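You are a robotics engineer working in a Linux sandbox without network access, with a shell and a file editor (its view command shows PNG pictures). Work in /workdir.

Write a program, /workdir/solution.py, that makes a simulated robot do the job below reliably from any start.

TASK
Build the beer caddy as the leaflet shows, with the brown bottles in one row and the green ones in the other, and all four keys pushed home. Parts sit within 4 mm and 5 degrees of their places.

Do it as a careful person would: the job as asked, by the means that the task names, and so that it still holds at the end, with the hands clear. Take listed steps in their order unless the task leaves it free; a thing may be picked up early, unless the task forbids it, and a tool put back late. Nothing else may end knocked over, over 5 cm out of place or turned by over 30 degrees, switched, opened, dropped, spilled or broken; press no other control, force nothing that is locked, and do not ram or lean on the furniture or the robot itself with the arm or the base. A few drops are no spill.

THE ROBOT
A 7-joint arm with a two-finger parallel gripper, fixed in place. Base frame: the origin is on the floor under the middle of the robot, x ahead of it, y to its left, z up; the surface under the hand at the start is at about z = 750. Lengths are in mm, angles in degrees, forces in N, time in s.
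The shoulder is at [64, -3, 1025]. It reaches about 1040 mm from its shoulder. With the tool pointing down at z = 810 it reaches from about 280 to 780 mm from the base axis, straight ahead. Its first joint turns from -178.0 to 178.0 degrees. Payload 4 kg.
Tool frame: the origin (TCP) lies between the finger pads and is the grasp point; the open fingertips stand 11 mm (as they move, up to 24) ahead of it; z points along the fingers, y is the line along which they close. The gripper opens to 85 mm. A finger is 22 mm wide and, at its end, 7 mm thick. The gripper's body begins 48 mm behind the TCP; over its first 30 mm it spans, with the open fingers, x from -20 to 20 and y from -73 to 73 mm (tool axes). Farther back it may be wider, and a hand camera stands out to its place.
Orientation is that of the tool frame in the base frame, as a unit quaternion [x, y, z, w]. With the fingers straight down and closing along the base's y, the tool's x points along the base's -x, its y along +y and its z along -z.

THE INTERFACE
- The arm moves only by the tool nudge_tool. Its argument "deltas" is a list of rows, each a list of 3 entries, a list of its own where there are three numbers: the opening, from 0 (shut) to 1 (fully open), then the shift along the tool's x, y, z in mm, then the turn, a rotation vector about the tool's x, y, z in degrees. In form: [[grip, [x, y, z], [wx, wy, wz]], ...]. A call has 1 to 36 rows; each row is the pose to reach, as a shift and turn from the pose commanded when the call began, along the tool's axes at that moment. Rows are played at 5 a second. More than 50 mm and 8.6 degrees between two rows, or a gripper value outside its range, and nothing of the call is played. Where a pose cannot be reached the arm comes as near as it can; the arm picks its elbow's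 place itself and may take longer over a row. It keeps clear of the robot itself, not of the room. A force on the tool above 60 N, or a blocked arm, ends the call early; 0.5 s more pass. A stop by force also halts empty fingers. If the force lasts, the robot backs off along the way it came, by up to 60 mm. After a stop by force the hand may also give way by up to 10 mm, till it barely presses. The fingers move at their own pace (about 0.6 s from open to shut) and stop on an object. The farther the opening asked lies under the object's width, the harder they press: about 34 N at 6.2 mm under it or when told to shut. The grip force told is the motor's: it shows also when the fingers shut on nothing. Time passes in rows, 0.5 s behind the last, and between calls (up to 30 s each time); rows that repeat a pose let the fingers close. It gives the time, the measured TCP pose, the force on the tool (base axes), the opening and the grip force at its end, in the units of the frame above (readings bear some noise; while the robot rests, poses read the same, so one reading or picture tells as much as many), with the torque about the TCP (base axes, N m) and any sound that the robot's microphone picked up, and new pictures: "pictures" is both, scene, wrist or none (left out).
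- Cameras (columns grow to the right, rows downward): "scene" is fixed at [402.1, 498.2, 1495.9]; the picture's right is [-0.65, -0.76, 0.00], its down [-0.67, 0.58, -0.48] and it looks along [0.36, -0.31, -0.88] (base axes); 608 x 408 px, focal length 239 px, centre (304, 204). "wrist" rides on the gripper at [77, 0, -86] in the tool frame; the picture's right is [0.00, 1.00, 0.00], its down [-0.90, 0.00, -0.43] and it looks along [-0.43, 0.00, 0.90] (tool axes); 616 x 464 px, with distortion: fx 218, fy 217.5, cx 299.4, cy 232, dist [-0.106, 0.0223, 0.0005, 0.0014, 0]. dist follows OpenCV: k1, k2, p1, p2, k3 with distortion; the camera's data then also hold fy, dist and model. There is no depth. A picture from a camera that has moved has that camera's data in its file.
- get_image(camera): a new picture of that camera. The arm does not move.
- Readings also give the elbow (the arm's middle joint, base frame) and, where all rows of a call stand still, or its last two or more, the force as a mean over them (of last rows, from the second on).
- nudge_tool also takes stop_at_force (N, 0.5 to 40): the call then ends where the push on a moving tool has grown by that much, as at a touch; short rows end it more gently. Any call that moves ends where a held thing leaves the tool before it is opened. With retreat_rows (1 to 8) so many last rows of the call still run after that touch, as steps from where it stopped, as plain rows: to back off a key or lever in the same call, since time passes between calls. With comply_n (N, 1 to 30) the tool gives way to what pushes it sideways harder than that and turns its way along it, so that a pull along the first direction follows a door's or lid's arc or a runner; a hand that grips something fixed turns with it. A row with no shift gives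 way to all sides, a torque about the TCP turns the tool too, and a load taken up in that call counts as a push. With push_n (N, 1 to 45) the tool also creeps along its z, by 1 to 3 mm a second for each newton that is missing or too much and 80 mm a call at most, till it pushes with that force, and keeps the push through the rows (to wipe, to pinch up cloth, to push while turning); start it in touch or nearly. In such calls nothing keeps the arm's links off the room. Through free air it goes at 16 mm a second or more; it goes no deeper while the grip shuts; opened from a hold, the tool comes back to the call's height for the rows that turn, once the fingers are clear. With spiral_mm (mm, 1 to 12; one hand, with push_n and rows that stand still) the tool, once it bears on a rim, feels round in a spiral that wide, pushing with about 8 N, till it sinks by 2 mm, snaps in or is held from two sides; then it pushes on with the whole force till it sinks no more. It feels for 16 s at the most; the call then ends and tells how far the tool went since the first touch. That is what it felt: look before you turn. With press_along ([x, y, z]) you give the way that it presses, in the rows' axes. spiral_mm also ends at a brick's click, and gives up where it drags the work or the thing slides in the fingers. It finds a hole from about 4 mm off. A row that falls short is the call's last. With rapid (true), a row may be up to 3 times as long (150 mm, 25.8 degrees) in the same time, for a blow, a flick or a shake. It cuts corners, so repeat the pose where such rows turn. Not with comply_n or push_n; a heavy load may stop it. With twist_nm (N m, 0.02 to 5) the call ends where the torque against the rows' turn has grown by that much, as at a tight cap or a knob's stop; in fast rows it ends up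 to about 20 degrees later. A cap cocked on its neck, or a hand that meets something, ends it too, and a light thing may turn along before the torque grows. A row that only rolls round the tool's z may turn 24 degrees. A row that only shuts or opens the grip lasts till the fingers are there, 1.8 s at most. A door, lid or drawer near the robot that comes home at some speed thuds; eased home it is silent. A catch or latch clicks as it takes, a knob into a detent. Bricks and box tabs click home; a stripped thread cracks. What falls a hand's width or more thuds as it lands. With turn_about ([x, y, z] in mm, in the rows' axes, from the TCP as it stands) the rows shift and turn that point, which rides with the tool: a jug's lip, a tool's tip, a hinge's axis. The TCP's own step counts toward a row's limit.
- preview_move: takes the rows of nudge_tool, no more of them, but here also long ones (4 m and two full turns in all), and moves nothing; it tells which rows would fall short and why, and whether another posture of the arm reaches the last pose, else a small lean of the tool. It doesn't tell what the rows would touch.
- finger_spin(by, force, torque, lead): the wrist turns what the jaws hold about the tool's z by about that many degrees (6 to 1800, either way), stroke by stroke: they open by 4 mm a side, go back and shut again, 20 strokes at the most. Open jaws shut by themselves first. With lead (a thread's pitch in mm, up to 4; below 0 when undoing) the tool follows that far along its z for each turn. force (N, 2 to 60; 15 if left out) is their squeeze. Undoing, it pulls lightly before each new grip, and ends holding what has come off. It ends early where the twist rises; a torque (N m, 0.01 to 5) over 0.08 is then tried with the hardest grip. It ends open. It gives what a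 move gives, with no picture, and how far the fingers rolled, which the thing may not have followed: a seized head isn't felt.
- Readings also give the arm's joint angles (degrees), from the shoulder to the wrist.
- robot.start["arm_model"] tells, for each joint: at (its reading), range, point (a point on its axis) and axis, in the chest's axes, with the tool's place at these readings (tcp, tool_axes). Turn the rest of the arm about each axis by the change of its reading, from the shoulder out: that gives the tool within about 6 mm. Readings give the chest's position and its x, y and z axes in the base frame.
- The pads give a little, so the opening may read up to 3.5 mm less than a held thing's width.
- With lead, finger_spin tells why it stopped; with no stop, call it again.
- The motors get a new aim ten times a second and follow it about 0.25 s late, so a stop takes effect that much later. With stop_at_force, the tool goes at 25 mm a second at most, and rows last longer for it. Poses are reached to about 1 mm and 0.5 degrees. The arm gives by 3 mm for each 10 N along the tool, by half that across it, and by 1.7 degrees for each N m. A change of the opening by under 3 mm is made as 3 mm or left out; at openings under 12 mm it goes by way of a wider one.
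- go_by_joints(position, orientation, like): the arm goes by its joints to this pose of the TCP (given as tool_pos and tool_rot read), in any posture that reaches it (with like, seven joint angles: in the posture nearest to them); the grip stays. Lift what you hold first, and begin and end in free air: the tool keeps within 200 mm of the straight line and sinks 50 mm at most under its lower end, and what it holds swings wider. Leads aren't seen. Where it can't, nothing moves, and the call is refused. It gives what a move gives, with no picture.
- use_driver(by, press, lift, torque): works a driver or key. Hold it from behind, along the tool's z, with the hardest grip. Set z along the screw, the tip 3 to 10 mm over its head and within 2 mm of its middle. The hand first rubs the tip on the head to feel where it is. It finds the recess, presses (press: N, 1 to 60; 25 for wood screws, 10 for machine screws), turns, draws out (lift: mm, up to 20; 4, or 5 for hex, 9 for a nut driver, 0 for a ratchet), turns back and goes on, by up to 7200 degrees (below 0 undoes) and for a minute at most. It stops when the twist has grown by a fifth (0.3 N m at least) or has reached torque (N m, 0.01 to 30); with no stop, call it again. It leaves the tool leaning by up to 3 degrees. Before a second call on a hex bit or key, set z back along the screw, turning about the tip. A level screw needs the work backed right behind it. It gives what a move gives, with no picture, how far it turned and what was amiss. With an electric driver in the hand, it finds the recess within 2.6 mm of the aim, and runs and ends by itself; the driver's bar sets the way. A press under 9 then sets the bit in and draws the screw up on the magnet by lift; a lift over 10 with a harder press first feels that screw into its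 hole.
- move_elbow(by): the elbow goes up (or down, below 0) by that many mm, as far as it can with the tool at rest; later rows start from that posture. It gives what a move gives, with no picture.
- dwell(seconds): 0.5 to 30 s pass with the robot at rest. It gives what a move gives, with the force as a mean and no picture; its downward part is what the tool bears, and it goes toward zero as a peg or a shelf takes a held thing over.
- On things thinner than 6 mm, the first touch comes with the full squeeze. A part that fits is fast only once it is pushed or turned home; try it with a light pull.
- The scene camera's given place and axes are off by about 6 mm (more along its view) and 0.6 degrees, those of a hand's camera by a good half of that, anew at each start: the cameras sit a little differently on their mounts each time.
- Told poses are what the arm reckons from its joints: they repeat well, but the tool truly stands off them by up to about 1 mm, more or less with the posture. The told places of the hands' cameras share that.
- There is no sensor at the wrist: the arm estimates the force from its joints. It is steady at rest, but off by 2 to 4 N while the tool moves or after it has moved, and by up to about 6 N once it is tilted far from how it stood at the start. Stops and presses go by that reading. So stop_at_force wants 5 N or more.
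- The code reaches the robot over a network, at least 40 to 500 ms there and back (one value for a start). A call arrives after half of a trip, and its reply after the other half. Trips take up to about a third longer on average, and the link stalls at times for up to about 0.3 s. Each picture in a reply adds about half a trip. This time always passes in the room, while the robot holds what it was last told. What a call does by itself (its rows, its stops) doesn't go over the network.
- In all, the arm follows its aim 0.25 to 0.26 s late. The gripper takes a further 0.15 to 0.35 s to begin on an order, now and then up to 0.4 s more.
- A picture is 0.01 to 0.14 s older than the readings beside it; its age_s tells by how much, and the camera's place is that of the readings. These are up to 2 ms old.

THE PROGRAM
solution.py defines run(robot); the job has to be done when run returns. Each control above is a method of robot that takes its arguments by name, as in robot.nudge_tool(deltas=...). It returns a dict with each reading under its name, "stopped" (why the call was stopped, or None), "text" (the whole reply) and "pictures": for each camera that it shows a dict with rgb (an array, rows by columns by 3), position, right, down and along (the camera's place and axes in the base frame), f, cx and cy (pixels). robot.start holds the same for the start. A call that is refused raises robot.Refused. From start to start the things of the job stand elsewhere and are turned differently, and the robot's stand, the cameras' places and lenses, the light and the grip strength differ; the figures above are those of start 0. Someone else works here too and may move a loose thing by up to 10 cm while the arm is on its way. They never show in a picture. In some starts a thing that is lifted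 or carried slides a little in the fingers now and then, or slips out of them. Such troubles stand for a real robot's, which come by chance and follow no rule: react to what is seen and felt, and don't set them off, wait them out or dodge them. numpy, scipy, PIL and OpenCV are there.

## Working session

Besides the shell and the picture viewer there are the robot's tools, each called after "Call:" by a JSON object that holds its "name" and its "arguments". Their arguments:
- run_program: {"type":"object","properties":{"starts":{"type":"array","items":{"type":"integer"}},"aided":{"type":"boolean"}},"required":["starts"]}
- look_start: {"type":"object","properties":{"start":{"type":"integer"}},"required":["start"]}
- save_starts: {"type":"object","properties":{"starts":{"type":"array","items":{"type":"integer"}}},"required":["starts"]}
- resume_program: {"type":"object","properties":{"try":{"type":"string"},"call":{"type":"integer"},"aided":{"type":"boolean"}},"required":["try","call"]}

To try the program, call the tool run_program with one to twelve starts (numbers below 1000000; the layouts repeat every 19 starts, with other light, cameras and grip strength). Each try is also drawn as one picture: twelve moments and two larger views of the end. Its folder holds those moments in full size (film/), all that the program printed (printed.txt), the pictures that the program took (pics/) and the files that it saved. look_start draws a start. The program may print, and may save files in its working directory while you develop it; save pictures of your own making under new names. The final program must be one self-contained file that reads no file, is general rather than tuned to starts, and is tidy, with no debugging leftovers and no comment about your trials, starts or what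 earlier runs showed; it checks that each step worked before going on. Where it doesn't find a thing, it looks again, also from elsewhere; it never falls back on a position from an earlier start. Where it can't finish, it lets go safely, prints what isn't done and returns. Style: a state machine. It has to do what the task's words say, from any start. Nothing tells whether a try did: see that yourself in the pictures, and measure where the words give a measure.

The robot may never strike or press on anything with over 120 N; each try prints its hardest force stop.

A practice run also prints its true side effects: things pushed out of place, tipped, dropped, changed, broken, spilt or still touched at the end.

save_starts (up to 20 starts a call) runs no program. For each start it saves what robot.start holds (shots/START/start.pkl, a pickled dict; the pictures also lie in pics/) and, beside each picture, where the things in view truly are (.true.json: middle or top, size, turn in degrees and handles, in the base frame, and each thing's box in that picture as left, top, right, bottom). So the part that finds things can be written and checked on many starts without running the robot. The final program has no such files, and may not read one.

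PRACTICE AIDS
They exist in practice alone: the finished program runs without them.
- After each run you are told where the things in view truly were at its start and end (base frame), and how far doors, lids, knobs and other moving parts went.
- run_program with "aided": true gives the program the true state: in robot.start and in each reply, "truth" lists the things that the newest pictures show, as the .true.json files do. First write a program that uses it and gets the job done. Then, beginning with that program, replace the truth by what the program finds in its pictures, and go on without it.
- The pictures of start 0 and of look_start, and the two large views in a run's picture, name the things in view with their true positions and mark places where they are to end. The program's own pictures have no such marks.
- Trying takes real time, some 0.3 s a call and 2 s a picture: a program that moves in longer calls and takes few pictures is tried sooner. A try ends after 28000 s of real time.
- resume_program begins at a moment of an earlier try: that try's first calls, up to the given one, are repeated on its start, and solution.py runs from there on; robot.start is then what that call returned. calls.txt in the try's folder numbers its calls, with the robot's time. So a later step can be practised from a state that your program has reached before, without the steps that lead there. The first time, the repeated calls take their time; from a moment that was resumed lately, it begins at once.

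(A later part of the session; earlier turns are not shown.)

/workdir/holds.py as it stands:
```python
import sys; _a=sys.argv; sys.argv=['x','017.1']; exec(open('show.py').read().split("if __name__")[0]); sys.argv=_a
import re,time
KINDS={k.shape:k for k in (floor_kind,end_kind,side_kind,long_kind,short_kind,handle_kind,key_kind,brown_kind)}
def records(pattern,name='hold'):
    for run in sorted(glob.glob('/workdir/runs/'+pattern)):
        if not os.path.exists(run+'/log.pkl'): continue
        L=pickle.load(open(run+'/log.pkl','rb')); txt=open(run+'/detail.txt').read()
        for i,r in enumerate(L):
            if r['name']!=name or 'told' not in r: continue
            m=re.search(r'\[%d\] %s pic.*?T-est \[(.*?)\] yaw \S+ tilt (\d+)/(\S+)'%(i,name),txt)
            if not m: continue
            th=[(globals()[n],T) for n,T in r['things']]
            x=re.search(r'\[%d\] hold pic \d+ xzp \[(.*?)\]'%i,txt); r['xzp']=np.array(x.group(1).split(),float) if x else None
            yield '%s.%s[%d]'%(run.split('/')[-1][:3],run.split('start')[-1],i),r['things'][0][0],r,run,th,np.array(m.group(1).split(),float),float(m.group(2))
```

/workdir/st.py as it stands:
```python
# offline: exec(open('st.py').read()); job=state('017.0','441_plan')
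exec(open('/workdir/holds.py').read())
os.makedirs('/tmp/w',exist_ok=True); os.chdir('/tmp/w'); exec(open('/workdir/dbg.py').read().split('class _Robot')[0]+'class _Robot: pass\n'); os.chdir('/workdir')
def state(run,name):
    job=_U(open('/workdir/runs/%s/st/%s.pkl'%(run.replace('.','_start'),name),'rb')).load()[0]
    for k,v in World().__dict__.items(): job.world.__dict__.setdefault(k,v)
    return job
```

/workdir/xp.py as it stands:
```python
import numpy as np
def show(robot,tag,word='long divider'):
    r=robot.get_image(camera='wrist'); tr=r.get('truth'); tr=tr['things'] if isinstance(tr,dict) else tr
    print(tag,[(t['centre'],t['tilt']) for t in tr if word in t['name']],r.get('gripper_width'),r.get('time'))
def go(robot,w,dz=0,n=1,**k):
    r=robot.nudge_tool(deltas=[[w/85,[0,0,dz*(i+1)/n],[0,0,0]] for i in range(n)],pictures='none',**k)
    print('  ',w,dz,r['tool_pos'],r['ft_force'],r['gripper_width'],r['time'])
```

```bash
cd /workdir && cat src/g_plan.py
```

```text
# ---------------------------------------------------------------- planning

STANDOFF = 50.0
LIFT = 45.0
FAR = 30.0
EYE = (77.0, 0.0, -86.0)


class Space:
    """The table and a list of bodies, to keep things clear of."""

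    def __init__(self, bodies):
        self.bodies = [(shape, inv(T)) for shape, T in bodies]
        corners = [carry(T, shape.corners) for shape, T in bodies]
        self.low = np.array([c.min(0) for c in corners]).reshape(-1, 3)
        self.high = np.array([c.max(0) for c in corners]).reshape(-1, 3)

    def clearance(self, points, enough=FAR, table=True):
        """The least distance of the points from anything, up to `enough`."""
        low, high = points.min(0), points.max(0)
        least = min(enough, low[2] - TABLE) if table else enough
        for index in np.flatnonzero(np.all((self.low < high + least) & (self.high > low - least), 1)):
            shape, back = self.bodies[index]
            local = carry(back, points)
            near = np.all((local > shape.low - least) & (local < shape.high + least), 1)
            if near.any():
                least = min(least, shape.distance(local[near]).min())
            if least < 0:
                break
        return least

    def hand_clearance(self, poses, opening, enough=FAR, least=0.0):
        """The hand's and the forearm's clearance along some poses; the search ends once it is under `least`."""
        for T in poses:
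            enough = self.clearance(carry(T, hand_points(opening)), enough)
            if enough >= least and T[2, 3] - HAND_LENGTH * T[2, 2] < TABLE + 380:
                forearm = np.linspace(T[:3, 3] - HAND_LENGTH * T[:3, 2], posture(T)[2], 8)[:6]
                enough = self.clearance(forearm, enough + 75) - 75
            if enough < least:
                break
        return enough


class Step:
    """A part's way to where it is let go: in the caddy's frame if that is a seat, else in the base frame.

    The robot takes a look at way[-3], and the last leg is straight. `entries` are the distances from the way's end
    at which the part has to slip into something.
    """

    def __init__(self, kind, title, way, entries=(), seat=None, grasps=None):
        self.grasps = grasps or kind.grasps
        self.kind, self.title, self.way, self.entries, self.seat = kind, title, way, entries, seat
        self.along = (way[-1] - way[-2])[:3, 3] / norm((way[-1] - way[-2])[:3, 3])

    def placed(self, caddy, sway=0.0):
        return self.way if self.seat is None else [caddy @ swayed(self.seat, sway) @ inv(self.seat) @ T for T in self.way]


def rest_step(kind, pose):
    return Step(kind, "set down the " + kind.name, [raised(pose, dz) for dz in (45, 18, 6, 0)])


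def return_step(kind, pose):
    """Takes a part back to where it came from, which may be a slot."""
    return Step(kind, "put back the " + kind.name, [raised(pose, dz) for dz in (60, 34, 28, 0)], [22, 14])


def leaflet_jobs():
    """The jobs in the leaflet's order. Each is a list of alternative steps, of which one has to be done."""
    def seated(kind, title, way, entries, grasps=None):
        return Step(kind, title, way, entries, way[-1], grasps)

    def end(spin):
        way = [turn(z=spin) @ flat(x, 0, z, 90) for x, z in ((168, 62), (152, 12), (147, 0), (102, 0))]
        return [seated(end_kind, "end", way, [40])]

    def key(title, spin, z):
        seat = turn(z=spin) @ shift(115.4, 0, z - 22)
        return [seated(key_kind, title, [seat @ shift(x, 0, z) for x, z in ((22, 55), (3, 30), (0, 25), (0, 0))], [22])]

    def side(sign):
        way = [shift(0, sign * y, z) for y, z in ((90, 150), (67.5, 124), (67.5, 119), (67.5, 35))]
        return [seated(side_kind, "side", way, [80, 40])]

    def short(x):
        """It leans away from the end and is let go a little early, which keeps the knuckles off the end."""
        leaning = shift(x, 0, 78) @ turn(y=-2.4 * np.sign(x)) @ shift(z=-78)
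        way = [flat(0.3 * x, 0, z, 90) for z in (215, 135)] + [leaning @ flat(0, 0, z, 90) for z in (124, 119, 36)]
        return [Step(short_kind, "short divider", way, [79, 20], flat(x, 0, 26, 90))]

    def bottle(kind, x, y):
        way = [shift(0.5 * x, 1.3 * y, z) for z in (240, 135)] + [shift(x, y, z) for z in (124, 119, 26)]
        return [seated(kind, kind.name, way, [89, 60])]

    def handle(title, stations, entry, grasps):
        """It goes half way in, till it lies balanced in the first end, and is then taken anew between the ends."""
        return [seated(handle_kind, title, [turn(z=spin) @ shift(x, 0, 238.1) for x in stations], [entry], grasps)
                for spin in (0, 180)]

    long_way = [flat(0, 0, 285, 20), flat(0, 0, 50, 20), shift(z=36), shift(z=30), shift(z=21)]
    return ([end(0), end(180), key("floor key", 0, 26), key("floor key", 180, 26), side(1), side(-1),
             [seated(long_kind, "long divider", long_way, [5])], short(32.2), short(-32.2)]
            + [bottle(kind, x, y) for kind, y in zip(BOTTLES, (33, -33)) for x in (65.6, -65.6, 0)]
            + [handle("handle into one end", (280, 254, 248, 102), 142, BEHIND_MIDDLE),
               handle("handle into the other end", (102, 50, 44, 0), 40, NEAR_TIP),
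               key("handle key", 0, 254), key("handle key", 180, 254)])


def strain(poses, room, clearance, wanted):
    """What speaks against working at these tool poses."""
    lean = np.degrees(np.arccos(-poses[0][2, 2]))
    return (lean / 40) ** 2 + 3 * ramp(room, 35, 0) ** 2 + 4 * ramp(clearance, wanted, 1) ** 2


def nearest_first(pose, grasp, spins):
    """The symmetries under which the arm reaches a part, those with the most upright and relaxed hand first."""
    offers = []
    for spin in spins:
        T = pose @ spin @ grasp.hold
        room = reach_room([T]) if T[2, 2] < 0.05 else -1
        if room > 2:
            offers.append((strain([T], room, FAR, 9), spin))
    return sorted(offers, key=lambda offer: offer[0])


def best_hold(kind, way, grasp, space, spins):
    """The best (cost, symmetry) for holding a part by a grasp along a way, and for the open hand at the way's end."""
    best = np.inf, None
    tight = 1.5 if kind in (key_kind, short_kind) else 2.5
    for bound, spin in nearest_first(way[-1], grasp, spins):
        if bound >= best[0]:
            break
        held = [T @ spin @ grasp.hold for T in reversed(way)]
        away = [held[0] @ shift(z=-back) for back in np.linspace(0, STANDOFF, 5)]
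        clearance = space.hand_clearance(away[:1], grasp.opening, 9, tight)
        room = reach_room(away[:0:-1] + held) if clearance >= tight else -1
        if room > 2:
            clearance = space.hand_clearance(away[1:], grasp.opening, clearance, tight)
            clearance = space.hand_clearance(held, grasp.width, clearance, tight)
            cost = strain(held, room, clearance, 3 * tight)
            if clearance >= tight and cost < best[0]:
                best = cost, spin
    return best


def lift_way(pose):
    """A loose part's way up from where it is, last pose first."""
    return [raised(pose, dz) for dz in (LIFT, 30, 15, 0)]


class Holds:
    """The grasps that work along a way, found as they are asked for. allowed(grasp, symmetry) rules some out."""

    def __init__(self, kind, way, space, allowed):
        self.kind, self.way, self.space, self.allowed, self.known = kind, way, space, allowed, {}

    def __call__(self, grasp):
        if grasp not in self.known:
            spins = [spin for spin in self.kind.symmetries if self.allowed(grasp, spin)]
            self.known[grasp] = best_hold(self.kind, self.way, grasp, self.space, spins)
        return self.known[grasp]


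def shared_grasp(places, bound=np.inf):
    """The cheapest (cost, grasp) that works at all of some places, given as Holds."""
    best = bound, None
    for grasp in sorted(places[0].kind.grasps, key=lambda g: g.cost):
        cost = grasp.cost
        if cost >= best[0]:
            break
        for holds in sorted(places, key=lambda holds: grasp not in holds.known):
            cost += holds(grasp)[0] if cost < best[0] else 0
        if cost < best[0]:
            best = cost, grasp
    return best


def step_holds(step, caddy, space):
    """A key goes in by a firm grasp, with the camera on the outer side, where it sees the hole."""
    def allowed(grasp, spin):
        if step.seat is not None and step.kind is key_kind:
            return not grasp.rough and carry(spin @ grasp.hold, EYE)[0] > 30
        return grasp in step.grasps

    return Holds(step.kind, chain(step.placed(caddy), 16), space, allowed)


def on_bare_table(world, points):
    cells = np.round((points[:, :2] - world.chart.low) / world.chart.cell).astype(int)
    return np.all((cells >= 0) & (cells < world.table.shape[::-1])) and world.table[cells[:, 1], cells[:, 0]].all()


WORK_ZONE = Shape([box((-178, 178), (-92, 92), (0, 270)), box((-295, 295), (-72, 72), (80, 270))])


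def within(zone, pose, things, margin=0.0):
    """The things that reach into a shape, or come that near to it."""
    space = Space([(zone, pose)])
    return [t for t in things if space.clearance(carry(t.pose, t.shape.surface), margin + 1, False) < margin]


def choose_site(world, jobs):
    """A place for the caddy at which the awkward steps can be done, with few things in the way."""
    movable = [t for t in world.loose() if t.kind in BOTTLES + (key_kind,)]
    bodies = world.bodies([world.floor] + movable)
    space, offers = Space(bodies), []
    plan = box(np.linspace(-165, 165, 34), np.linspace(-92, 92, 19), [12])
    middle = (carry(world.rack, (0, 66, 0))[1] + carry(world.tray, (0, -80, 0))[1]) / 2
    for x, y, yaw in box(range(370, 621, 25), middle + np.arange(-60, 61, 15), range(0, 180, 10)):
        site = flat(x, y, TABLE, yaw)
        across = abs(wrap(yaw - bearing((x, y)) - 90, 180))
        clearance = space.clearance(carry(site, plan), 30, False) if across < 65 else 0
        if clearance > 5 and on_bare_table(world, carry(site, plan)):
            offers.append((2 * ramp(clearance, 30, 5) ** 2 + (across / 40) ** 2 + ((x - 490) / 120) ** 2
                           + 2 * len(within(WORK_ZONE, site, movable)), site))
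    best, tried = (np.inf, None), 0
    for cost, site in sorted(offers, key=lambda offer: offer[0]):
        for index in (2, 3, 0, 1, 15, 17, 18):
            if cost < best[0]:
                built = [(FLOOR, site)] + [(job[0].kind.shape, site @ job[0].seat) for job in jobs[:index] if job is not jobs[15]]
                there = Space((bodies if index < 15 else world.fixtures()) + built)
                cost += min(shared_grasp([step_holds(step, site, there)])[0] for step in jobs[index])
        best = min(best, (cost, site), key=lambda offer: offer[0])
        tried += best[1] is not None
        if tried > 20:
            break
    return best[1]


class Transfer:
    """One move of a part. At both ends the tool's pose is the part's pose, times a symmetry, times the grasp.

    `home` is where the part came from, `origin` its seat there if it had one, and `exit` the first shift that frees it.
    """

    def __init__(self, thing, step, grasp, source, target):
        self.thing, self.step, self.grasp = thing, step, grasp
        self.take, self.put = inv(thing.pose) @ source.way[-1] @ source(grasp)[1], target(grasp)[1]
        self.home, self.origin, self.exit = None, thing.seat, LIFT * UP * (thing.seat is None)
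        self.attempts = self.retakes = 0


def free_spots(world, thing, count=14):
    """Roomy places on the bare table, outside the work zone."""
    space = Space(world.bodies([thing]) + [(WORK_ZONE, world.site)])
    radius = 25 + thing.shape.radius / 2
    offers, ring = [], np.vstack([circle(r, z) for r in (0, radius) for z in (5, thing.shape.high[2] / 2)])
    for spot in box(range(280, 781, 25), range(-650, 651, 25), [TABLE]):
        if 330 < norm(spot[:2]) < 770 and on_bare_table(world, spot + ring):
            clearance = space.clearance(spot + ring, 100, False)
            if clearance > 0:
                offers.append((abs(norm(spot[:2]) - 540) / 150 + norm(spot - thing.middle) / 600 - clearance / 40, spot))
    spots = []
    for _, spot in sorted(offers, key=lambda offer: offer[0]):
        if len(spots) < count and all(norm(spot - other) > 65 for other in spots):
            spots.append(spot)
    return spots


def rest_steps(thing, spot):
    """Steps that stand or lay a part down at a spot."""
    kind, steps = thing.kind, []
    rests = [(np.eye(4), 1 if kind in BOTTLES else 180)]
    if tilt_of(thing.pose) > 45 or kind is key_kind:
        rests += [(turn(y=90), 360)] * (kind in BOTTLES or kind is key_kind)
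        rests += [(turn(x=90), 360)] * (kind not in BOTTLES and bool(abs(thing.pose[2, 1]) > 0.5))
    for rest, period in rests:
        corners = carry(rest, kind.shape.corners)
        centred = shift(*-carry(rest, kind.shape.centre)[:2], -corners[:, 2].min()) @ rest
        steps += [rest_step(kind, flat(*spot, bearing(spot) + yaw) @ centred) for yaw in range(0, period, 45)]
    return steps


def squared(thing):
    """The nearest pose in which a leaning part would rest on a face."""
    axis = np.abs(thing.pose[2, :3]).argmax()
    up = thing.pose[:3, axis] * np.sign(thing.pose[2, axis])
    about = np.cross(up, UP)
    pivot = shift(*thing.middle)
    return pivot @ turn(*about / max(norm(about), 1e-9) * np.degrees(np.arccos(min(up[2], 1)))) @ inv(pivot) @ thing.pose


def plan_transfer(world, things, steps, shunned=(), roughly=False):
    """The best move of one of the things along one of the steps; else a move to a stopover on the way there.

    `shunned` lists (thing, grasp) that are not to be tried again. As a last resort, a leaning part is taken roughly,
    as if it rested on a face.
    """
    def first_move(source, goals, stopovers, depth, bound):
        best = bound, None
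        for tried, group in enumerate(stopovers if depth else [goals]):
            for step, target in group:
                cost, grasp = shared_grasp([source, target], best[0])
                if grasp and depth:
                    cost += first_move(target, goals, [group], depth - 1, best[0] - cost)[0]
                if cost < best[0] - 1e-6:
                    best = cost, (step, grasp, source, target)
            if best[1] and tried > 3:
                break
        return best

    def options(thing):
        space, pose = Space(world.bodies([thing])), squared(thing) if roughly else thing.pose

        def targets(ways):
            return [(step, step_holds(step, world.floor.pose, space)) for step in ways
                    if step.seat is not None or space.clearance(carry(step.way[-1], thing.shape.surface), 9, False) > 3]

        source = Holds(thing.kind, lift_way(pose), space,
                       lambda grasp, _: (thing, grasp) not in shunned and grasp.rough >= roughly)
        return source, targets(steps), functools.cache(lambda: [targets(rest_steps(thing, spot))
                                                                for spot in free_spots(world, thing)])

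    known, best = {thing: options(thing) for thing in things}, (np.inf, None)
    for depth in range(3):
        for thing, (source, goals, stopovers) in known.items():
            cost, move = first_move(source, goals, stopovers() if depth else [], depth, best[0])
            if move:
                best = cost, Transfer(thing, *move)
        if best[1]:
            return best[1]
    return None if roughly else plan_transfer(world, things, steps, shunned, True)


def viewpoint(world, arm, thing, earlier, distances, pitches=(0, 25)):
    """A tool pose that shows a thing well, from another side than the earlier views."""
    space, others = Space(world.bodies()), world.bodies([thing])
    points = carry(thing.pose, thing.shape.surface[::len(thing.shape.surface) // 25])
    offers = []
    for heading, distance, pitch in itertools.product(range(0, 360, 30), distances, pitches):
        T = hand_pose(thing.middle, heading, pitch) @ shift(*-carry(arm.camera.place, distance * np.array([0, -0.2, 0.98])))
        if reach_room([T]) > 8 and space.hand_clearance([T], FULL_OPENING, FAR, FAR) >= FAR:
            eye = carry(T, arm.camera.place[:3, 3])
            hidden = np.any([shape.hides(carry(inv(P), eye), carry(inv(P), points)) for shape, P in others], 0).mean()
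            sight = (eye - thing.middle) / distance
            apart = min([1.0] + [norm(sight - (v.eye - thing.middle) / norm(v.eye - thing.middle)) for v in earlier])
            offers.append((6 * hidden + distance / 100 + abs(posture(T)[1] - arm.roll) / 120 - 4 * apart, T))
    return min(offers, key=lambda offer: offer[0])[1] if offers else None


def via_poses(ends, count):
    """Poses for a roadmap: above and behind its ends, and scattered over the way between them."""
    chance = np.random.default_rng(int(100 * np.abs(ends[0]).sum()) + count)
    for T in ends:
        yield from (raised(T, dz) for dz in (30, 65, 105, 145, 185, 230, 280))
        yield from (T @ shift(z=-back) for back in (30, 70))
    for _ in range(count):
        T, other = ends[::chance.choice((1, -1))]
        point = T[:3, 3] + chance.choice((0, 0, 1)) * chance.uniform() * (other[:3, 3] - T[:3, 3])
        wild = chance.uniform()
        point[:2] *= 1 + chance.uniform() * (470 / norm(point[:2]) - 1)
        point += wild * chance.normal(0, 40, 3) + chance.uniform(20, 330) * UP
        upright = hand_pose(point, bearing(T[:3, 1]) - 90 + wild ** 2 * chance.normal(0, 90))
        outward = np.cross(point, UP) / norm(point[:2]) * wild * chance.uniform(0, 35)
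        via = turn(*outward) @ blend(T, upright, [min(1.0, chance.uniform(0, 2))])[0]
        via[:3, 3] = point
        yield via


def roadmap_route(start, roll, goal, clearance, lowest, margin, count):
    """Searches a roadmap of about `count` poses for rows that keep a margin, or what there is of it near the ends.
    High ways are preferred."""
    def wanted(T):
        return min([margin] + [gap - 1.5 + 0.15 * norm(T[:2, 3] - end[:2, 3]) for end, gap in gaps])

    def clear(T):
        return clearance(T, wanted(T), wanted(T)) >= wanted(T)

    @functools.cache
    def stretch(i, j):
        for winding in (0, 1, -1):
            if reach_room([nodes[i]] + leg(nodes[i], nodes[j], 40, winding), rolls[i]) >= 0:
                poses = leg(nodes[i], nodes[j], 0.7 * margin, winding, margin / 5)
                if not all(map(clear, poses[2::4] + poses[0::4] + poses[1::2])):
                    return None
                pace = 16 + 24 * ramp(min(map(wanted, poses)), 5, 20)
                return leg(nodes[i], nodes[j], pace, winding, 2 + pace / 7) + [nodes[j]]
        return None

    gaps = [(T, clearance(T, FAR, -np.inf)) for T in (start, goal)]
    nodes = [start, goal] + [T for T in via_poses((start, goal), count) if reach_room([T]) > 4 and clear(T)]
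    rolls = [roll] + [posture(T)[1] for T in nodes[1:]]
    places = np.array([np.r_[T[:2, 3], 1.5 * angle, T[2, 3], 150 * T[:3, 2]] for T, angle in zip(nodes, rolls)])
    heights = np.array([lowest(T) for T in nodes])
    risk = 6 * ramp(np.minimum(heights[:, None], heights), TABLE + 295, TABLE + 50)
    lengths = 40 + norm(places[:, None] - places) + risk * np.maximum(norm(places[:, None, :3] - places[:, :3]) - 60, 0)
    for _ in range(4 * count):
        before, path = csgraph.dijkstra(lengths, indices=0, return_predecessors=True)[1], [1]
        while path[0] > 0:
            path.insert(0, int(before[path[0]]))
        if path[0] < 0:
            break
        blocked = next((pair for pair in zip(path, path[1:]) if stretch(*pair) is None), None)
        if blocked is None:
            return [T for pair in zip(path, path[1:]) for T in stretch(*pair)]
        lengths[blocked] = 0
    return None


def route(start, roll, goal, space, opening, load=None):
    """Rows from one tool pose to another that keep the hand, and the points of its load, clear of everything."""
    def clearance(T, enough, least):
        enough = space.hand_clearance([T], opening, enough, least)
        return enough if load is None or enough < least else space.clearance(carry(T, load), enough)

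    def lowest(T):
        return carry(T, hand_points(opening) if load is None else load)[:, 2].min()

    efforts = [(40, 50)] * (load is not None) + [(22, 60), (14, 120), (7, 200)]
    tries = (roadmap_route(start, roll, goal, clearance, lowest, *effort) for effort in efforts)
    return next(filter(None, tries), None)
```

```bash
cd /workdir && cat src/h_job.py
```

```text
# ---------------------------------------------------------------- the job

SURVEY = [hand_pose(point, heading) for point, heading in (
    ((430, -280, 1130), -125), ((450, 0, 1130), -90), ((430, 330, 1130), -50), ((430, 470, 1110), -75),
    ((540, 330, 1080), 205), ((600, 60, 1080), 180), ((470, 180, 1130), 105), ((470, -150, 1130), 75))]
HEADROOM = Shape([box((230, 1100), (-750, 750), (TABLE, TABLE + 280))])
PATIENCE = 12
END_PLAY = 4.0


class Trouble(Exception):
    """Something did not go as planned."""


class Job:
    """The state machine. Each state is a method that returns the next state, or None at the end."""

    def __init__(self, robot):
        self.arm, self.world, self.jobs = Arm(robot), World(), leaflet_jobs()
        self.done = 0
        self.transfer = self.steps = self.held = self.sighting = None
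        self.way_out, self.shunned, self.troubles, self.moves = [], [], 0, 0

    def run(self, state):
        while state:
            try:
                state = state()
            except (Trouble, self.arm.robot.Refused) as trouble:
                print("Trouble:", trouble)
                self.troubles += 1
                state = self.recover if self.troubles < PATIENCE + 3 else None
        if self.done < len(self.jobs):
            print("Not done:", ", ".join(job[0].title for job in self.jobs[self.done:]))

    # ------------------------------------------------------------ moving and looking

    def travel(self, goal, space=None):
        arm, load, carried = self.arm, None, []
        if self.held is not None:
            carried = [self.transfer.thing]
            load = carry(self.held, carried[0].shape.surface)
        self.way_out = []
        rows = route(arm.aim, arm.roll, goal, space or Space(self.world.bodies(carried)), int(round(arm.width)), load)
        if rows is None:
            raise Trouble("there is no free way")
        if not arm.play(rows, free=True):
            raise Trouble("the arm was stopped on its way")
        arm.lift_elbow()

    def guarded(self, *goals, step=8.0, force=12.0):
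        if not self.arm.move(*goals, step=step, stop_at_force=force, free=True):
            raise Trouble("the hand touched something")

    def look_at(self, thing, count, distances):
        views = []
        for _ in range(count):
            goal = viewpoint(self.world, self.arm, thing, views, distances)
            if goal is not None:
                self.travel(goal)
                views.append(self.arm.view())
        return views

    def way(self):
        """The tool's poses that take the held part along its step."""
        transfer, world = self.transfer, self.world
        return [T @ transfer.put @ inv(self.held) for T in transfer.step.placed(world.floor.pose, world.sway)]

    def short_of(self, goal, along):
        return (goal[:3, 3] - self.arm.pose[:3, 3]) @ along

    def touch(self, goal, along, force=7.0):
        """Goes to a pose and a little beyond, till something bears the tool. Returns how far beyond that was."""
        push = self.arm.give(force * along)
        for count in (1, 2, 3):
            aim = shift(*count * push) @ goal
            if not self.arm.move(aim, step=3, stop_at_force=force + 9) or self.short_of(aim, along) > 0.45 * push @ along:
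                break
        return -self.short_of(goal, along)

    def holding(self):
        return self.held is not None and self.arm.width > self.transfer.grasp.width - 4

    def follow_slide(self, view):
        """Allows for a slide of the part in the fingers, and tells whether there was one. A part that can't be built
        in as it is held now has to be put back."""
        world, transfer = self.world, self.transfer
        thing, step = transfer.thing, transfer.step
        if len(self.sighting.points) < 15:
            return False
        fit = fit_slide(view, self.sighting, thing.kind, transfer.grasp.width)
        usable = fit.share > 0.35
        if fit.change is not None and usable:
            self.held = fit.change @ self.held
            self.sighting.move(fit.change)
            grasp = copy.copy(transfer.grasp)
            grasp.hold = inv(self.held)
            cost, _ = best_hold(thing.kind, chain(step.placed(world.floor.pose, world.sway), 16), grasp,
                                Space(world.bodies([thing])), [transfer.put])
            usable = cost < np.inf
        if not usable and step.seat is not None:
            transfer.attempts = max(transfer.attempts, 1)
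            raise Trouble("the " + thing.kind.name + " has slid in the fingers")
        return fit.change is not None

    def measure_hold(self, view, leeway=1.0, pushes=()):
        """Measures just where the part sits in the fingers, and where the caddy is."""
        world = self.world
        fit = fit_hold(view, world, self.transfer.thing, self.held, leeway, pushes)
        if self.transfer.step.seat is not None:
            if fit.support < 0.35:
                raise Trouble("the caddy is not where it was")
            world.set_caddy(fit.caddy, fit.sway)
        return fit.held

    # ------------------------------------------------------------ states: finding things

    def rise(self):
        arm = self.arm
        arm.move(raised(arm.aim, max(0.0, 1110 - arm.aim[2, 3])), opening=FULL_OPENING, free=True)
        return self.survey

    def survey(self):
        world, views = self.world, []
        for goal in sorted((SURVEY, SURVEY[::-1]), key=lambda poses: abs(posture(poses[0])[1] - self.arm.roll))[0]:
            self.travel(goal, Space([(HEADROOM, np.eye(4))]) if world.floor is None else None)
            views.append(self.arm.view())
        if world.floor is None:
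            balance(views)
            floor = spot_floor(Chart(views))
            floor = None if floor is None else calibrate(views, floor, (9, 6, 4, 3, 2, 2))
            if floor is None:
                raise Trouble("the caddy's floor is not to be seen")
            world.chart = Chart(views)
            world.rack, world.tray = find_rack(world.chart), find_tray(world.chart)
            if world.rack is None or world.tray is None:
                raise Trouble("the rack or the tray is not to be seen")
            world.leaflet, world.table = find_leaflet(world.chart), find_table(world.chart)
            world.floor = Thing(floor_kind, floor)
            world.floor.seat = np.eye(4)
            world.things = [world.floor, Thing(handle_kind, world.tray @ HANDLE_REST)]
            world.things += [Thing(kind, world.rack @ T) for kind, T in RACK_SLOTS]
        chart = Chart(views)
        if not locate_caddy(chart, world):
            raise Trouble("the caddy is not to be seen")
        thing = self.transfer and self.transfer.thing
        if thing in world.loose() and thing.kind not in BOTTLES + (key_kind,):
            pose = find_panel(chart, world, thing)
            if pose is None:
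                raise Trouble("the " + thing.kind.name + " is not to be seen")
            thing.pose = pose
        take_stock(chart, world)
        return self.calibrate if world.site is None else self.plan

    def calibrate(self):
        world = self.world
        views = self.look_at(world.floor, 4, (230, 280, 330))
        floor = calibrate(views + world.chart.views, world.floor.pose, (3, 2, 2), world.bodies([world.floor]))
        if floor is None:
            raise Trouble("the caddy's floor is not where it was")
        world.set_caddy(floor)
        world.site = choose_site(world, self.jobs)
        if world.site is None:
            raise Trouble("there is no room to build in")
        return self.plan

    # ------------------------------------------------------------ states: moving one part

    def plan(self):
        world, floor = self.world, self.world.floor
        self.moves += 1
        if self.done == len(self.jobs) or self.moves > 2 * PATIENCE:
            return self.finish
        small = [t for t in world.loose() if t.kind in BOTTLES + (key_kind,)]
        astray = self.done == 0 and norm(carry(floor.pose, FLOOR.corners)[:, None] - carry(world.site, FLOOR.corners)).min(1).max() > 8
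        in_the_way = within(WORK_ZONE, world.site, small) + within(FLOOR, floor.pose, small, 4) if self.done < 4 else []
        if in_the_way:
            things = in_the_way[:1]
            self.steps = [step for spot in free_spots(world, things[0]) for step in rest_steps(things[0], spot)
                          if things[0].kind is key_kind or tilt_of(step.way[-1]) < 45]
        elif astray:
            things, self.steps = [floor], [rest_step(floor_kind, world.site)]
        else:
            self.steps = self.jobs[self.done]
            things = world.loose(self.steps[0].kind)
            if self.steps[0].kind is handle_kind and not things:
                things = world.built(handle_kind)
                self.steps = [step for step in self.steps if step.way[0][0, 3] * things[0].seat[0, 3] > 0]
        self.transfer = plan_transfer(world, things, self.steps, self.shunned)
        if self.transfer is None:
            self.shunned = []
            raise Trouble("no way to take a " + self.steps[0].kind.name)
        return self.inspect

    def inspect(self):
        """Keys and lying things get a closer look from two sides."""
        world, thing = self.world, self.transfer.thing
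        if thing.kind is key_kind or tilt_of(thing.pose) > 45:
            views, before = self.look_at(thing, 2, (200, 250, 310, 380)), thing.pose
            if thing.kind is key_kind:
                score, thing.pose = fit_key(views, world, carry(thing.pose, KEY_HEAD))
                found = score > 0.3
            else:
                fit = refit(views, world, thing)
                found, thing.pose = fit.found, fit.pose
            if not found:
                raise Trouble("the " + thing.kind.name + " is not where it was")
            thing.pose = min((thing.pose @ spin for spin in thing.kind.symmetries), key=lambda T: norm(unscrew(inv(before) @ T)[3:]))
            if norm(carry(thing.pose, thing.shape.corners) - carry(before, thing.shape.corners)).max() > 1.5:
                self.transfer = plan_transfer(world, [thing], self.steps, self.shunned)
                if self.transfer is None:
                    return self.plan
        return self.pick

    def pick(self):
        arm, transfer = self.arm, self.transfer
        thing, grasp = transfer.thing, transfer.grasp
        self.shunned.append((thing, grasp))
        self.travel(thing.pose @ transfer.take @ grasp.hold @ shift(z=-STANDOFF))
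        if not transfer.retakes:
            fit = refit([arm.view()], self.world, thing)
            if not fit.found:
                self.shunned.pop()
                raise Trouble("the " + thing.kind.name + " is not where it was")
            thing.pose, transfer.home = fit.pose, fit.pose @ transfer.take
        goal = thing.pose @ transfer.take @ grasp.hold
        self.way_out = [goal, goal @ shift(z=-STANDOFF)]
        arm.move(self.way_out[-1], opening=grasp.opening, free=True)
        self.guarded(goal @ shift(z=-12), goal, force=10)
        arm.grip(0)
        if abs(arm.width + 1 - grasp.width) > (7 if grasp.rough else 3.5):
            raise Trouble("the fingers missed the " + thing.kind.name)
        self.shunned.pop()
        if thing.seat is not None:
            thing.seat, self.world.sway = None, 0.0
        error = unscrew(inv(arm.pose) @ goal)
        self.held = screw(error * (1, 0, 1, 0, 1, 0)) @ inv(grasp.hold)
        self.sighting = Sighting(arm.view(), thing.shape, self.held, self.world.bodies([thing]))
        self.way_out = [arm.aim, shift(*transfer.exit) @ arm.aim]
        self.guarded(self.way_out[-1], force=25)
        return self.carry if transfer.origin is None else self.approach

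    def carry(self):
        for _ in range(3):
            self.travel(self.way()[0])
            if not self.follow_slide(self.arm.view()):
                break
        return self.approach

    def approach(self):
        self.way_out = self.way()[::-1]
        self.guarded(*self.way()[:-2], force=15)
        return self.align

    def align(self):
        for _ in range(4):
            view = self.arm.view()
            self.follow_slide(view)
            self.held = self.measure_hold(view)
            goal = self.way()[-3]
            if norm(unscrew(inv(self.arm.pose) @ goal) * (1, 1, 1, 2, 2, 2)) < 3:
                break
            self.guarded(goal, step=4)
        return self.insert

    def insert(self):
        arm, world, step = self.arm, self.world, self.transfer.step
        built_in = step.seat is not None
        self.way_out = self.way()[::-1]
        gate, end = self.way()[-2:]
        along = (end - gate)[:3, 3] / norm((end - gate)[:3, 3])
        if step.kind is end_kind and built_in:
            self.guarded(raised(gate, 11), step=4)
            self.held = inv(gate) @ raised(gate @ self.held, self.touch(gate, -UP))
            gate, end = self.way()[-2:]
        arm.move(gate, step=4, stop_at_force=14, free=step.kind is not end_kind)
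        for entry in step.entries:
            self.enter(along, entry)
        end = self.way()[-1]
        if step.kind is end_kind and built_in:
            self.push_end(along)
        elif step.kind is handle_kind and built_in:
            self.guarded(shift(*END_PLAY * along) @ end, end, step=4, force=9)
        elif step.kind is short_kind and built_in:
            self.guarded(end, step=3)
        else:
            self.set_down(end, along)
        if built_in and step.kind is key_kind and world.built(handle_kind) and self.done == len(self.jobs) - 2:
            self.centre_handle()
        return self.release

    def enter(self, along, entry):
        """Takes the part past a rim. While it catches, the robot looks again and feels round in wider circles.
        The handle is pushed lightly and far, as the ends lean and the whole caddy slides."""
        arm, step = self.arm, self.transfer.step
        force, depth = (7, 12) if step.kind is handle_kind and step.seat is not None else (14, 6)
        u = np.cross(along, (0.6, 0.8, 0.0) if abs(along[2]) > 0.5 else UP)
        u, v = u / norm(u), np.cross(along, u / norm(u))
        depths = np.arange(entry + 2.0, max(entry - depth - 0.1, 0.9), -1.0)
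        for radius in (0.0, 1.2, 2.2, 3.2):
            end = self.way()[-1]
            if not arm.move(shift(*-(entry + 3) * along) @ end, step=5, stop_at_force=force):
                raise Trouble("the part is stuck")
            rows = [shift(*-depth * along + radius * (i < 9) * (np.cos(1.4 * i) * u + np.sin(1.4 * i) * v)) @ end
                    for i, depth in enumerate(depths)]
            inside = shift(*-depths[-1] * along) @ end
            if arm.play(rows + [inside], stop_at_force=force) and self.short_of(inside, along) < 1.8:
                return
            if not self.holding():
                break
            arm.move(shift(*-(entry + 5) * along) @ end, step=4, free=True)
            self.held = self.measure_hold(arm.view(), 0.5, (4, -4, 8, -8))
        raise Trouble("the part does not go in")

    def set_down(self, end, along):
        """Lowers the part till it is borne. A key that stops short is pushed harder."""
        arm, step = self.arm, self.transfer.step
        if arm.move(shift(*-5 * along) @ end, step=4, stop_at_force=12):
            self.touch(end, along)
        for force in (18, 30) if step.kind is key_kind and step.seat is not None else ():
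            if self.short_of(end, along) > 2:
                self.touch(end, along, force)
        short = self.short_of(end, along)
        if short > (9 if step.seat is not None else 16):
            raise Trouble("the part is stuck")
        self.held = inv(end) @ shift(*short * along) @ end @ self.held
        arm.move(self.way()[-1])

    def push_end(self, along):
        """Slides an end home in short pushes, and looks each time how far the floor has given way. Where it binds,
        the fingers let it settle on the table."""
        arm, floor = self.arm, self.world.floor
        start, gap = floor.middle, self.short_of(self.way()[-1], along)
        for _ in range(12):
            arm.move(shift(*min(2.5, 8 - gap) * along) @ self.way()[-1], step=4, stop_at_force=16)
            self.measure_hold(arm.view(), 0.5, (4, -4, 8, -8))
            before, gap = gap, self.short_of(self.way()[-1], along)
            if gap < 0.6:
                return
            if norm(floor.middle - start) > 15:
                break
            if gap > before - min(4, before / 2):
                arm.grip(self.transfer.grasp.width + 6)
                arm.grip(0)
        raise Trouble("the end does not go home")

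    def centre_handle(self):
        """Pushes the handle by its first key, till that bears on the end and the other hole is free."""
        world = self.world
        if abs(world.sway) > 0.8:
            inward = -np.sign(self.transfer.step.seat[0, 3]) * world.floor.pose[:3, 0]
            world.set_caddy(world.floor.pose, 0.0)
            self.arm.move(shift(*END_PLAY * inward) @ self.way()[-1], step=2, stop_at_force=8)
            self.arm.move(self.way()[-1], step=2)

    def release(self):
        arm, transfer = self.arm, self.transfer
        thing, step = transfer.thing, transfer.step
        if not self.holding():
            raise Trouble("the " + thing.kind.name + " has slipped out")
        arm.grip(max(transfer.grasp.opening, 16))
        if step.seat is None:
            rest, pose = step.way[-1] @ transfer.put, arm.pose @ self.held
            thing.pose = shift(*(pose - rest)[:2, 3]) @ rest
        else:
            thing.seat = step.seat
            self.world.set_caddy(self.world.floor.pose)
        self.held, self.way_out = None, []
        arm.move(arm.aim @ shift(z=-STANDOFF), step=8, stop_at_force=15, free=True)
        if step.seat is not None:
            return self.verify
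        return self.survey if transfer.attempts else self.plan

    def verify(self):
        """Looks whether the part is in its seat, in doubt from more sides. One that is askew is put in again."""
        world, transfer = self.world, self.transfer
        thing, step = transfer.thing, transfer.step
        views = [self.arm.view()]
        fit = fit_seat(views, world, thing, step.along)
        if fit.error > 0.55 or fit.share < 0.55 or fit.count < 20:
            views += self.look_at(thing, 2, (260, 330, 400))
            fit = fit_seat(views, world, thing, step.along)
        if fit.share < 0.25:
            thing.seat = None
            raise Trouble("the " + thing.kind.name + " is not in its place")
        world.set_caddy(fit.caddy, world.sway + fit.values[0] if thing.kind is handle_kind else fit.sway)
        if fit.error > 0.9 and transfer.retakes < 2:
            gate, end = step.placed(world.floor.pose, world.sway)[-2:]
            thing.seat, thing.pose = None, fit.pose
            transfer.take, transfer.exit = transfer.put, (gate - end)[:3, 3]
            transfer.retakes += 1
            return self.pick
        if thing.kind is handle_kind:
            self.jobs[-2:] = sorted(self.jobs[-2:], key=lambda job: -job[0].seat[0, 3] * world.sway)
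        self.done += 1
        self.troubles, self.moves, self.shunned = 0, 0, []
        return self.plan

    # ------------------------------------------------------------ states: troubles, and the end

    def recover(self):
        """Backs out. A part that is still held is tried once more, then put back; else the robot takes stock anew."""
        arm, transfer = self.arm, self.transfer
        way_out, self.way_out = chain(self.way_out or [arm.aim, raised(arm.aim, 15)], 5), []
        dropped_in = False
        if not self.holding():
            if self.held is not None and transfer.step.seat is not None:
                dropped_in = norm((arm.pose - self.way()[-1])[:2, 3]) < 15
                way_out = chain([arm.aim, arm.aim @ shift(z=-STANDOFF)], 5) if dropped_in else way_out
            self.held = None
            if arm.opening == 0:
                arm.grip(max(transfer.grasp.opening, 16))
        nearest = np.argmin([norm((T - arm.pose)[:3, 3]) for T in way_out])
        arm.move(*way_out[nearest:], step=6, stop_at_force=30, free=True)
        if dropped_in:
            transfer.thing.seat = transfer.step.seat
            self.world.set_caddy(self.world.floor.pose)
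            return self.verify
        if self.held is None:
            return self.survey if self.troubles < PATIENCE else self.finish
        if transfer.origin is not None:
            transfer.thing.seat = transfer.origin
            return self.let_go
        transfer.attempts += 1
        if transfer.attempts > 4 or self.troubles > PATIENCE:
            return self.let_go
        if transfer.attempts == 2:
            self.shunned += [(transfer.thing, transfer.grasp)] * (self.troubles > 3)
            transfer.step, transfer.put = return_step(transfer.thing.kind, transfer.home), np.eye(4)
        return self.carry

    def let_go(self):
        """Lowers a part that can't be put anywhere till something bears it, and opens."""
        arm = self.arm
        if self.transfer.thing.seat is None:
            arm.move(raised(arm.aim, TABLE - arm.aim[2, 3]), step=5, stop_at_force=8)
        arm.grip(max(self.transfer.grasp.opening, 16))
        self.transfer.thing.pose, self.held = arm.pose @ self.held, None
        arm.move(arm.aim @ shift(z=-STANDOFF), step=8, stop_at_force=15, free=True)
        return self.survey if self.troubles < PATIENCE else self.finish

    def finish(self):
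        self.troubles = PATIENCE + 2
        self.travel(SURVEY[1])
        return None


def run(robot):
    job = Job(robot)
    job.run(job.rise)
```

```bash
cd /workdir && cat ed.py; cat t.sh; cat d.sh; tail -30 /tmp/o.txt; cat dev.py | head -80; grep -n "chart" t19.py dev.py xp.py st.py holds.py show.py | head -30
```

```text
def sub(p,*pairs):
    p='/workdir/'+p; s=open(p).read()
    for a,b in zip(pairs[::2],pairs[1::2]):
        assert s.count(a)==1,(p,a,s.count(a)); s=s.replace(a,b)
    open(p,'w').write(s)
def between(p,a,b,new):
    p='/workdir/'+p; s=open(p).read(); assert s.count(a)==1,(a,s.count(a)); i=s.index(a); j=s.index(b,i+1) if b else len(s)
    open(p,'w').write(s[:i]+new+s[j:])
#!/bin/bash
# t.sh RUN : only the troubles of each start of a run
cd /workdir; for d in $(ls -d runs/$1_* | sort -V); do s=${d##*start}; echo "== $1.$s $(tail -1 $d/printed.txt | cut -c1-200)"; ./d.sh $1.$s 2>/dev/null | awk '/PLAN@/{match($0,/PLAN@[0-9]+\(j[0-9]+\)/); j=substr($0,RSTART,RLENGTH); p=$0; sub(/.*plan /,"",p); shown=0} /TROUBLE|UNEXPECTED|STOP|Traceback/{if(!shown){print j, substr(p,1,75); shown=1}; print "     " substr($0,1,150)}' | head -${2:-25} ; done
#!/bin/bash
# d.sh RUN [fromcall] [tocall] [v]: compact view of detail.txt
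python3 - "$@" <<'P'
import sys,glob,re
f=glob.glob('/workdir/runs/%s/detail.txt'%(sys.argv[1].replace('.','_start') if '.' in sys.argv[1] else sys.argv[1]+'_*'))[0]; a=[x for x in sys.argv[2:] if x.isdigit()]
lo=int(a[0]) if a else 0; hi=int(a[1]) if len(a)>1 else 10**9; v='v' in sys.argv; n=0; pend=''
for l in open(f):
    m=re.match(r'\s+#(\d+)|[A-Z_]+  call (\d+)',l)
    if m: n=int(m.group(1) or m.group(2))
    if not lo<=n<=hi: continue
    l=re.sub(r' +',' ',l.rstrip()).replace('[ ','[').replace(' ]',']'); l=re.sub(r' \(\d\.\ds\)','',l)
    if l.startswith(' #') and 'STOP' not in l:
        if not v: continue
        if 'q' not in sys.argv: l=l.split(' q [')[0]
    m=re.match(r'([A-Z_]+) call (\d+) t (\d+) real (\d+) job (\d+)',l)
    if m: pend+=('%s@%s(j%s) '%(m.group(1),m.group(2),m.group(5)) if m.group(1)=='PLAN' else '%s@%s '%(m.group(1).lower(),m.group(2))); continue
    print((pend+l)[:260]); pend=''
print(pend)
P
import glob,json,pickle,os,sys
exec(''.join(open(f).read() for f in sorted(glob.glob('/workdir/src/*.py'))))
NOMINAL=shift(77,0,-86); NOMINAL[:3,:3]=np.array([[0,1,0],[-0.9027,0,-0.4303],[-0.4303,0,0.9027]]).T
def loadview(path,mount,opening=85.):
    d=json.load(open(path+'.json')); d['rgb']=cv2.imread(path+'.png')[...,::-1]
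    if not isinstance(mount,Camera): c=Camera(); c.mount=mount; mount=c
    v=View(d,mount,None,opening); v.tool=v.told@inv(NOMINAL)
    return v
def overlay(v,things,s=3,crop=None,others=(),pad=25):
    im=cv2.resize(v.rgb[...,::-1].astype('u1'),None,fx=s,fy=s,interpolation=cv2.INTER_CUBIC); al=[]
    for sh,T in things:
        P=carry(T,sh.edges(carry(inv(T),v.eye))[0]); ok=v.sees(P,list(things)+list(others))
        for u in v.pixels(P[ok]):
            c=((u+.5)*s-.5); al.append(c); cv2.circle(im,(int(c[0]*16),int(c[1]*16)),12,(255,0,255),-1,cv2.LINE_AA,4)
    if crop is None and al:
        al=np.array(al); l,t=np.maximum(al.min(0)-pad*s,0).astype(int); r,b=(al.max(0)+pad*s).astype(int); return im[t:b,l:r]
    if crop is None: return im
    l,t,r,b=[int(c*s) for c in crop]; return im[t:b,l:r]
def tile(ims,cols,out='v/a.png'):
    rows=[]
    for j in range(0,len(ims),cols):
        H=max(i.shape[0] for i in ims[j:j+cols]); rows.append(np.hstack([cv2.copyMakeBorder(i,0,H-i.shape[0],0,4,0) for i in ims[j:j+cols]]))
    W=max(r.shape[1] for r in rows); cv2.imwrite(out,np.vstack([cv2.copyMakeBorder(r,0,4,0,W-r.shape[1],0) for r in rows]))
def rectv(v,T,xr,yr,s=4,grid=10,lab=20,axes=(0,1),gamma=1):
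    xs=np.arange(xr[0],xr[1],1/s); ys=np.arange(yr[1],yr[0],-1/s); X,Y=np.meshgrid(xs,ys)
    P=T[:3,3]+X[...,None]*T[:3,axes[0]]+Y[...,None]*T[:3,axes[1]]; u=v.pixels(P).astype('f4')
    im=cv2.remap(v.rgb[...,::-1].astype('u1'),u[...,0],u[...,1],cv2.INTER_CUBIC); im=(255*(im/255.)**gamma).astype('u1')
    if grid:
        ov=im.copy()
        for g in range(int(np.ceil(xr[0]/grid))*grid,int(xr[1])+1,grid): a=int(round((g-xr[0])*s)); cv2.line(ov,(a,0),(a,len(ys)),(255,255,0),1)
        for g in range(int(np.ceil(yr[0]/grid))*grid,int(yr[1])+1,grid): a=int(round((yr[1]-g)*s)); cv2.line(ov,(0,a),(len(xs),a),(255,255,0),1)
        im=cv2.addWeighted(im,.7,ov,.3,0)
        for g in range(int(np.ceil(xr[0]/lab))*lab,int(xr[1])+1,lab): cv2.putText(im,str(g),(int((g-xr[0])*s)+1,12),0,.42,(255,0,255),1)
        for g in range(int(np.ceil(yr[0]/lab))*lab,int(yr[1])+1,lab): cv2.putText(im,str(g),(1,int((yr[1]-g)*s)-1),0,.42,(255,0,255),1)
    return im
def edge_report(views,shape,T,others=(),reach=2.5,minn=6):
    """per straight edge: least-squares 3D offset of the picture edges"""
    groups={}
    for v in views:
        pts,ways=shape.edges(carry(inv(T),v.eye)); P=carry(T,pts); ok=v.sees(P,[(shape,T)]+list(others))
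        if not ok.any(): continue
        tgt,ac,con=find_edges(v,P[ok],ways[ok]@T[:3,:3].T,reach)
        at=v.pixels(P[ok]); r=np.sum((tgt-at)*ac,1)
        J=np.array([np.sum((v.pixels(P[ok]+.1*T[:3,k])-at)*ac,1)/.1 for k in range(3)]).T
        for p,w,ri,j,c in zip(pts[ok],ways[ok],r,J,con):
            if c<8: continue
            w=w*np.sign(w[np.argmax(np.abs(w))]); key=tuple(np.round(np.r_[w,p-w*(p@w)],1)+0.); groups.setdefault(key,[]).append(np.r_[j,ri])
    for k,g in sorted(groups.items()):
        g=np.array(g)
        if len(g)<minn: continue
        w=np.ones(len(g))
        for _ in range(6):
            A=(g[:,:3].T*w)@g[:,:3]+np.eye(3)*.05; d=np.linalg.solve(A,g[:,:3].T@(w*g[:,3])); e=g[:,3]-g[:,:3]@d; w=1/(1+(e/.4)**2)
        sd=np.sqrt(np.diag(np.linalg.inv(A)))*.4
        print('dir',*[float(x) for x in k[:3]],'at',*[float(x) for x in k[3:]],'n',len(g),'off',' '.join('%5.2f'%x if s<.5 else '    -' for x,s in zip(d,sd)),'med %.2f'%np.median(np.abs(e)))
np.set_printoptions(precision=2,suppress=True,linewidth=160)
def survey_paths(k): return [f[:-4] for f in sorted(glob.glob(f'/workdir/sv/{k}/*_wrist.png'))][1:]
def truth(k):
    out={}
    for f in glob.glob(f'/workdir/shots/{k}/pics/*.true.json'):
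        for t in json.load(open(f))['things']:
            if not any(np.allclose(t['centre'],u['centre']) for u in out.get(t['name'],[])): out.setdefault(t['name'],[]).append(t)
    return out
def cal_views(k):
    c=pickle.load(open('/workdir/cal.pkl','rb'))[k]
    cam=Camera(); cam.mount=c['mount']; vs=[loadview(p,cam) for p in survey_paths(k)]; balance(vs)
    return c,vs
def gridded(im,xr,yr,s,grid=20):
    ov=im.copy(); H,W=im.shape[:2]
    for g in range(int(np.ceil(xr[0]/grid))*grid,int(xr[1])+1,grid): a=int(round((g-xr[0])*s)); cv2.line(ov,(a,0),(a,H),(255,255,0),1)
    for g in range(int(np.ceil(yr[0]/grid))*grid,int(yr[1])+1,grid): a=int(round((yr[1]-g)*s)); cv2.line(ov,(0,a),(W,a),(255,255,0),1)
    im=cv2.addWeighted(im,.8,ov,.2,0)
    for g in range(int(np.ceil(xr[0]/grid/2))*grid*2,int(xr[1])+1,grid*2): cv2.putText(im,str(g),(int((g-xr[0])*s)+1,12),0,.42,(255,0,255),1)
    for g in range(int(np.ceil(yr[0]/grid/2))*grid*2,int(yr[1])+1,grid*2): cv2.putText(im,str(g),(1,int((yr[1]-g)*s)-1),0,.42,(255,0,255),1)
    return im
def load_world(k):
    o=pickle.load(open('/workdir/worlds.pkl','rb'))[k]; w=World(); w.rack,w.tray,w.leaflet=o['rack'],o['tray'],o['leaflet']
    w.floor=Thing(floor_kind,o['F']); w.floor.seat=np.eye(4)
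    w.things=[w.floor,Thing(handle_kind,w.tray@HANDLE_REST)]+[Thing(kd,w.rack@T) for kd,T in RACK_SLOTS]+[Thing(kd,T) for kd,n in ((brown_kind,'B'),(green_kind,'G'),(key_kind,'K')) for T in o[n]]
    w.chart=Chart(cal_views(k)[1]); w.table=find_table(w.chart); return w
dev.py:80:    w.chart=Chart(cal_views(k)[1]); w.table=find_table(w.chart); return w
```

```bash
cd /workdir && ls runs | tail -50 | tr '\n' ' '; grep -H "leaves the tool\|left the tool\|slipped\|STOP.*held" runs/01[6-9]*/detail.txt | cut -c1-200 | head -30
```

```text
007_start4 007_start5 007_start6 007_start7 007_start8 007_start9 008_start0 008_start10 008_start11 008_start12 008_start13 008_start14 008_start15 008_start16 008_start17 008_start18 009_start5 010_start5 011_start5 012_start5 013_start5 014_start5 015_start5 016_start0 016_start1 016_start2 016_start3 017_start0 017_start1 017_start2 017_start3 018_start1 018_start2 018_start4 018_start6 019_start19 019_start20 019_start21 019_start22 019_start23 019_start24 019_start25 019_start26 019_start27 019_start28 019_start29 019_start30 021_start25 022_start25 023_start25 runs/017_start2/detail.txt:   #33 STOP stopped in row 7: the held thing left the tool; the commande {'heard': 'thud'} [ 0.1 -1.   0.3]
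runs/017_start2/detail.txt:   #113 STOP stopped in row 1: the held thing left the tool; the commande  [ 0.2 -1.4 -0.2]
runs/018_start1/detail.txt:   #628 STOP stopped in row 29: the held thing left the tool; the command  [1.  1.4 1.1]
runs/018_start2/detail.txt:   #434 STOP stopped in row 24: the held thing left the tool; the command  [ 1.7 -2.2  1.9]
runs/018_start2/detail.txt:   #764 STOP stopped in row 6: the held thing left the tool; the commande  [ 0.1 -0.4 -0.1]
runs/018_start2/detail.txt:   #895 STOP stopped in row 17: the held thing left the tool; the command {'heard': 'thud'} [0.8 0.  1.7]
runs/018_start4/detail.txt:   #446 STOP stopped in row 6: the held thing left the tool; the commande  [-0.9 -0.8  0.1]
runs/019_start22/detail.txt:   #46 STOP stopped in row 1: the held thing left the tool; the commande  [-0.8 -0.2  0.4]
runs/019_start22/detail.txt:TROUBLE the key has slipped out
runs/019_start24/detail.txt:   #457 STOP stopped in row 13: the held thing left the tool; the command {'heard': 'thud'} [-0.7 -0.4 -0.9]
runs/019_start29/detail.txt:   #310 STOP stopped in row 7: the held thing left the tool; the commande  [-0.4  0.8 -1.3]
runs/019_start30/detail.txt:   #34 STOP stopped in row 24: the held thing left the tool; the command  [-0.8 -0.4 -0.1]
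```

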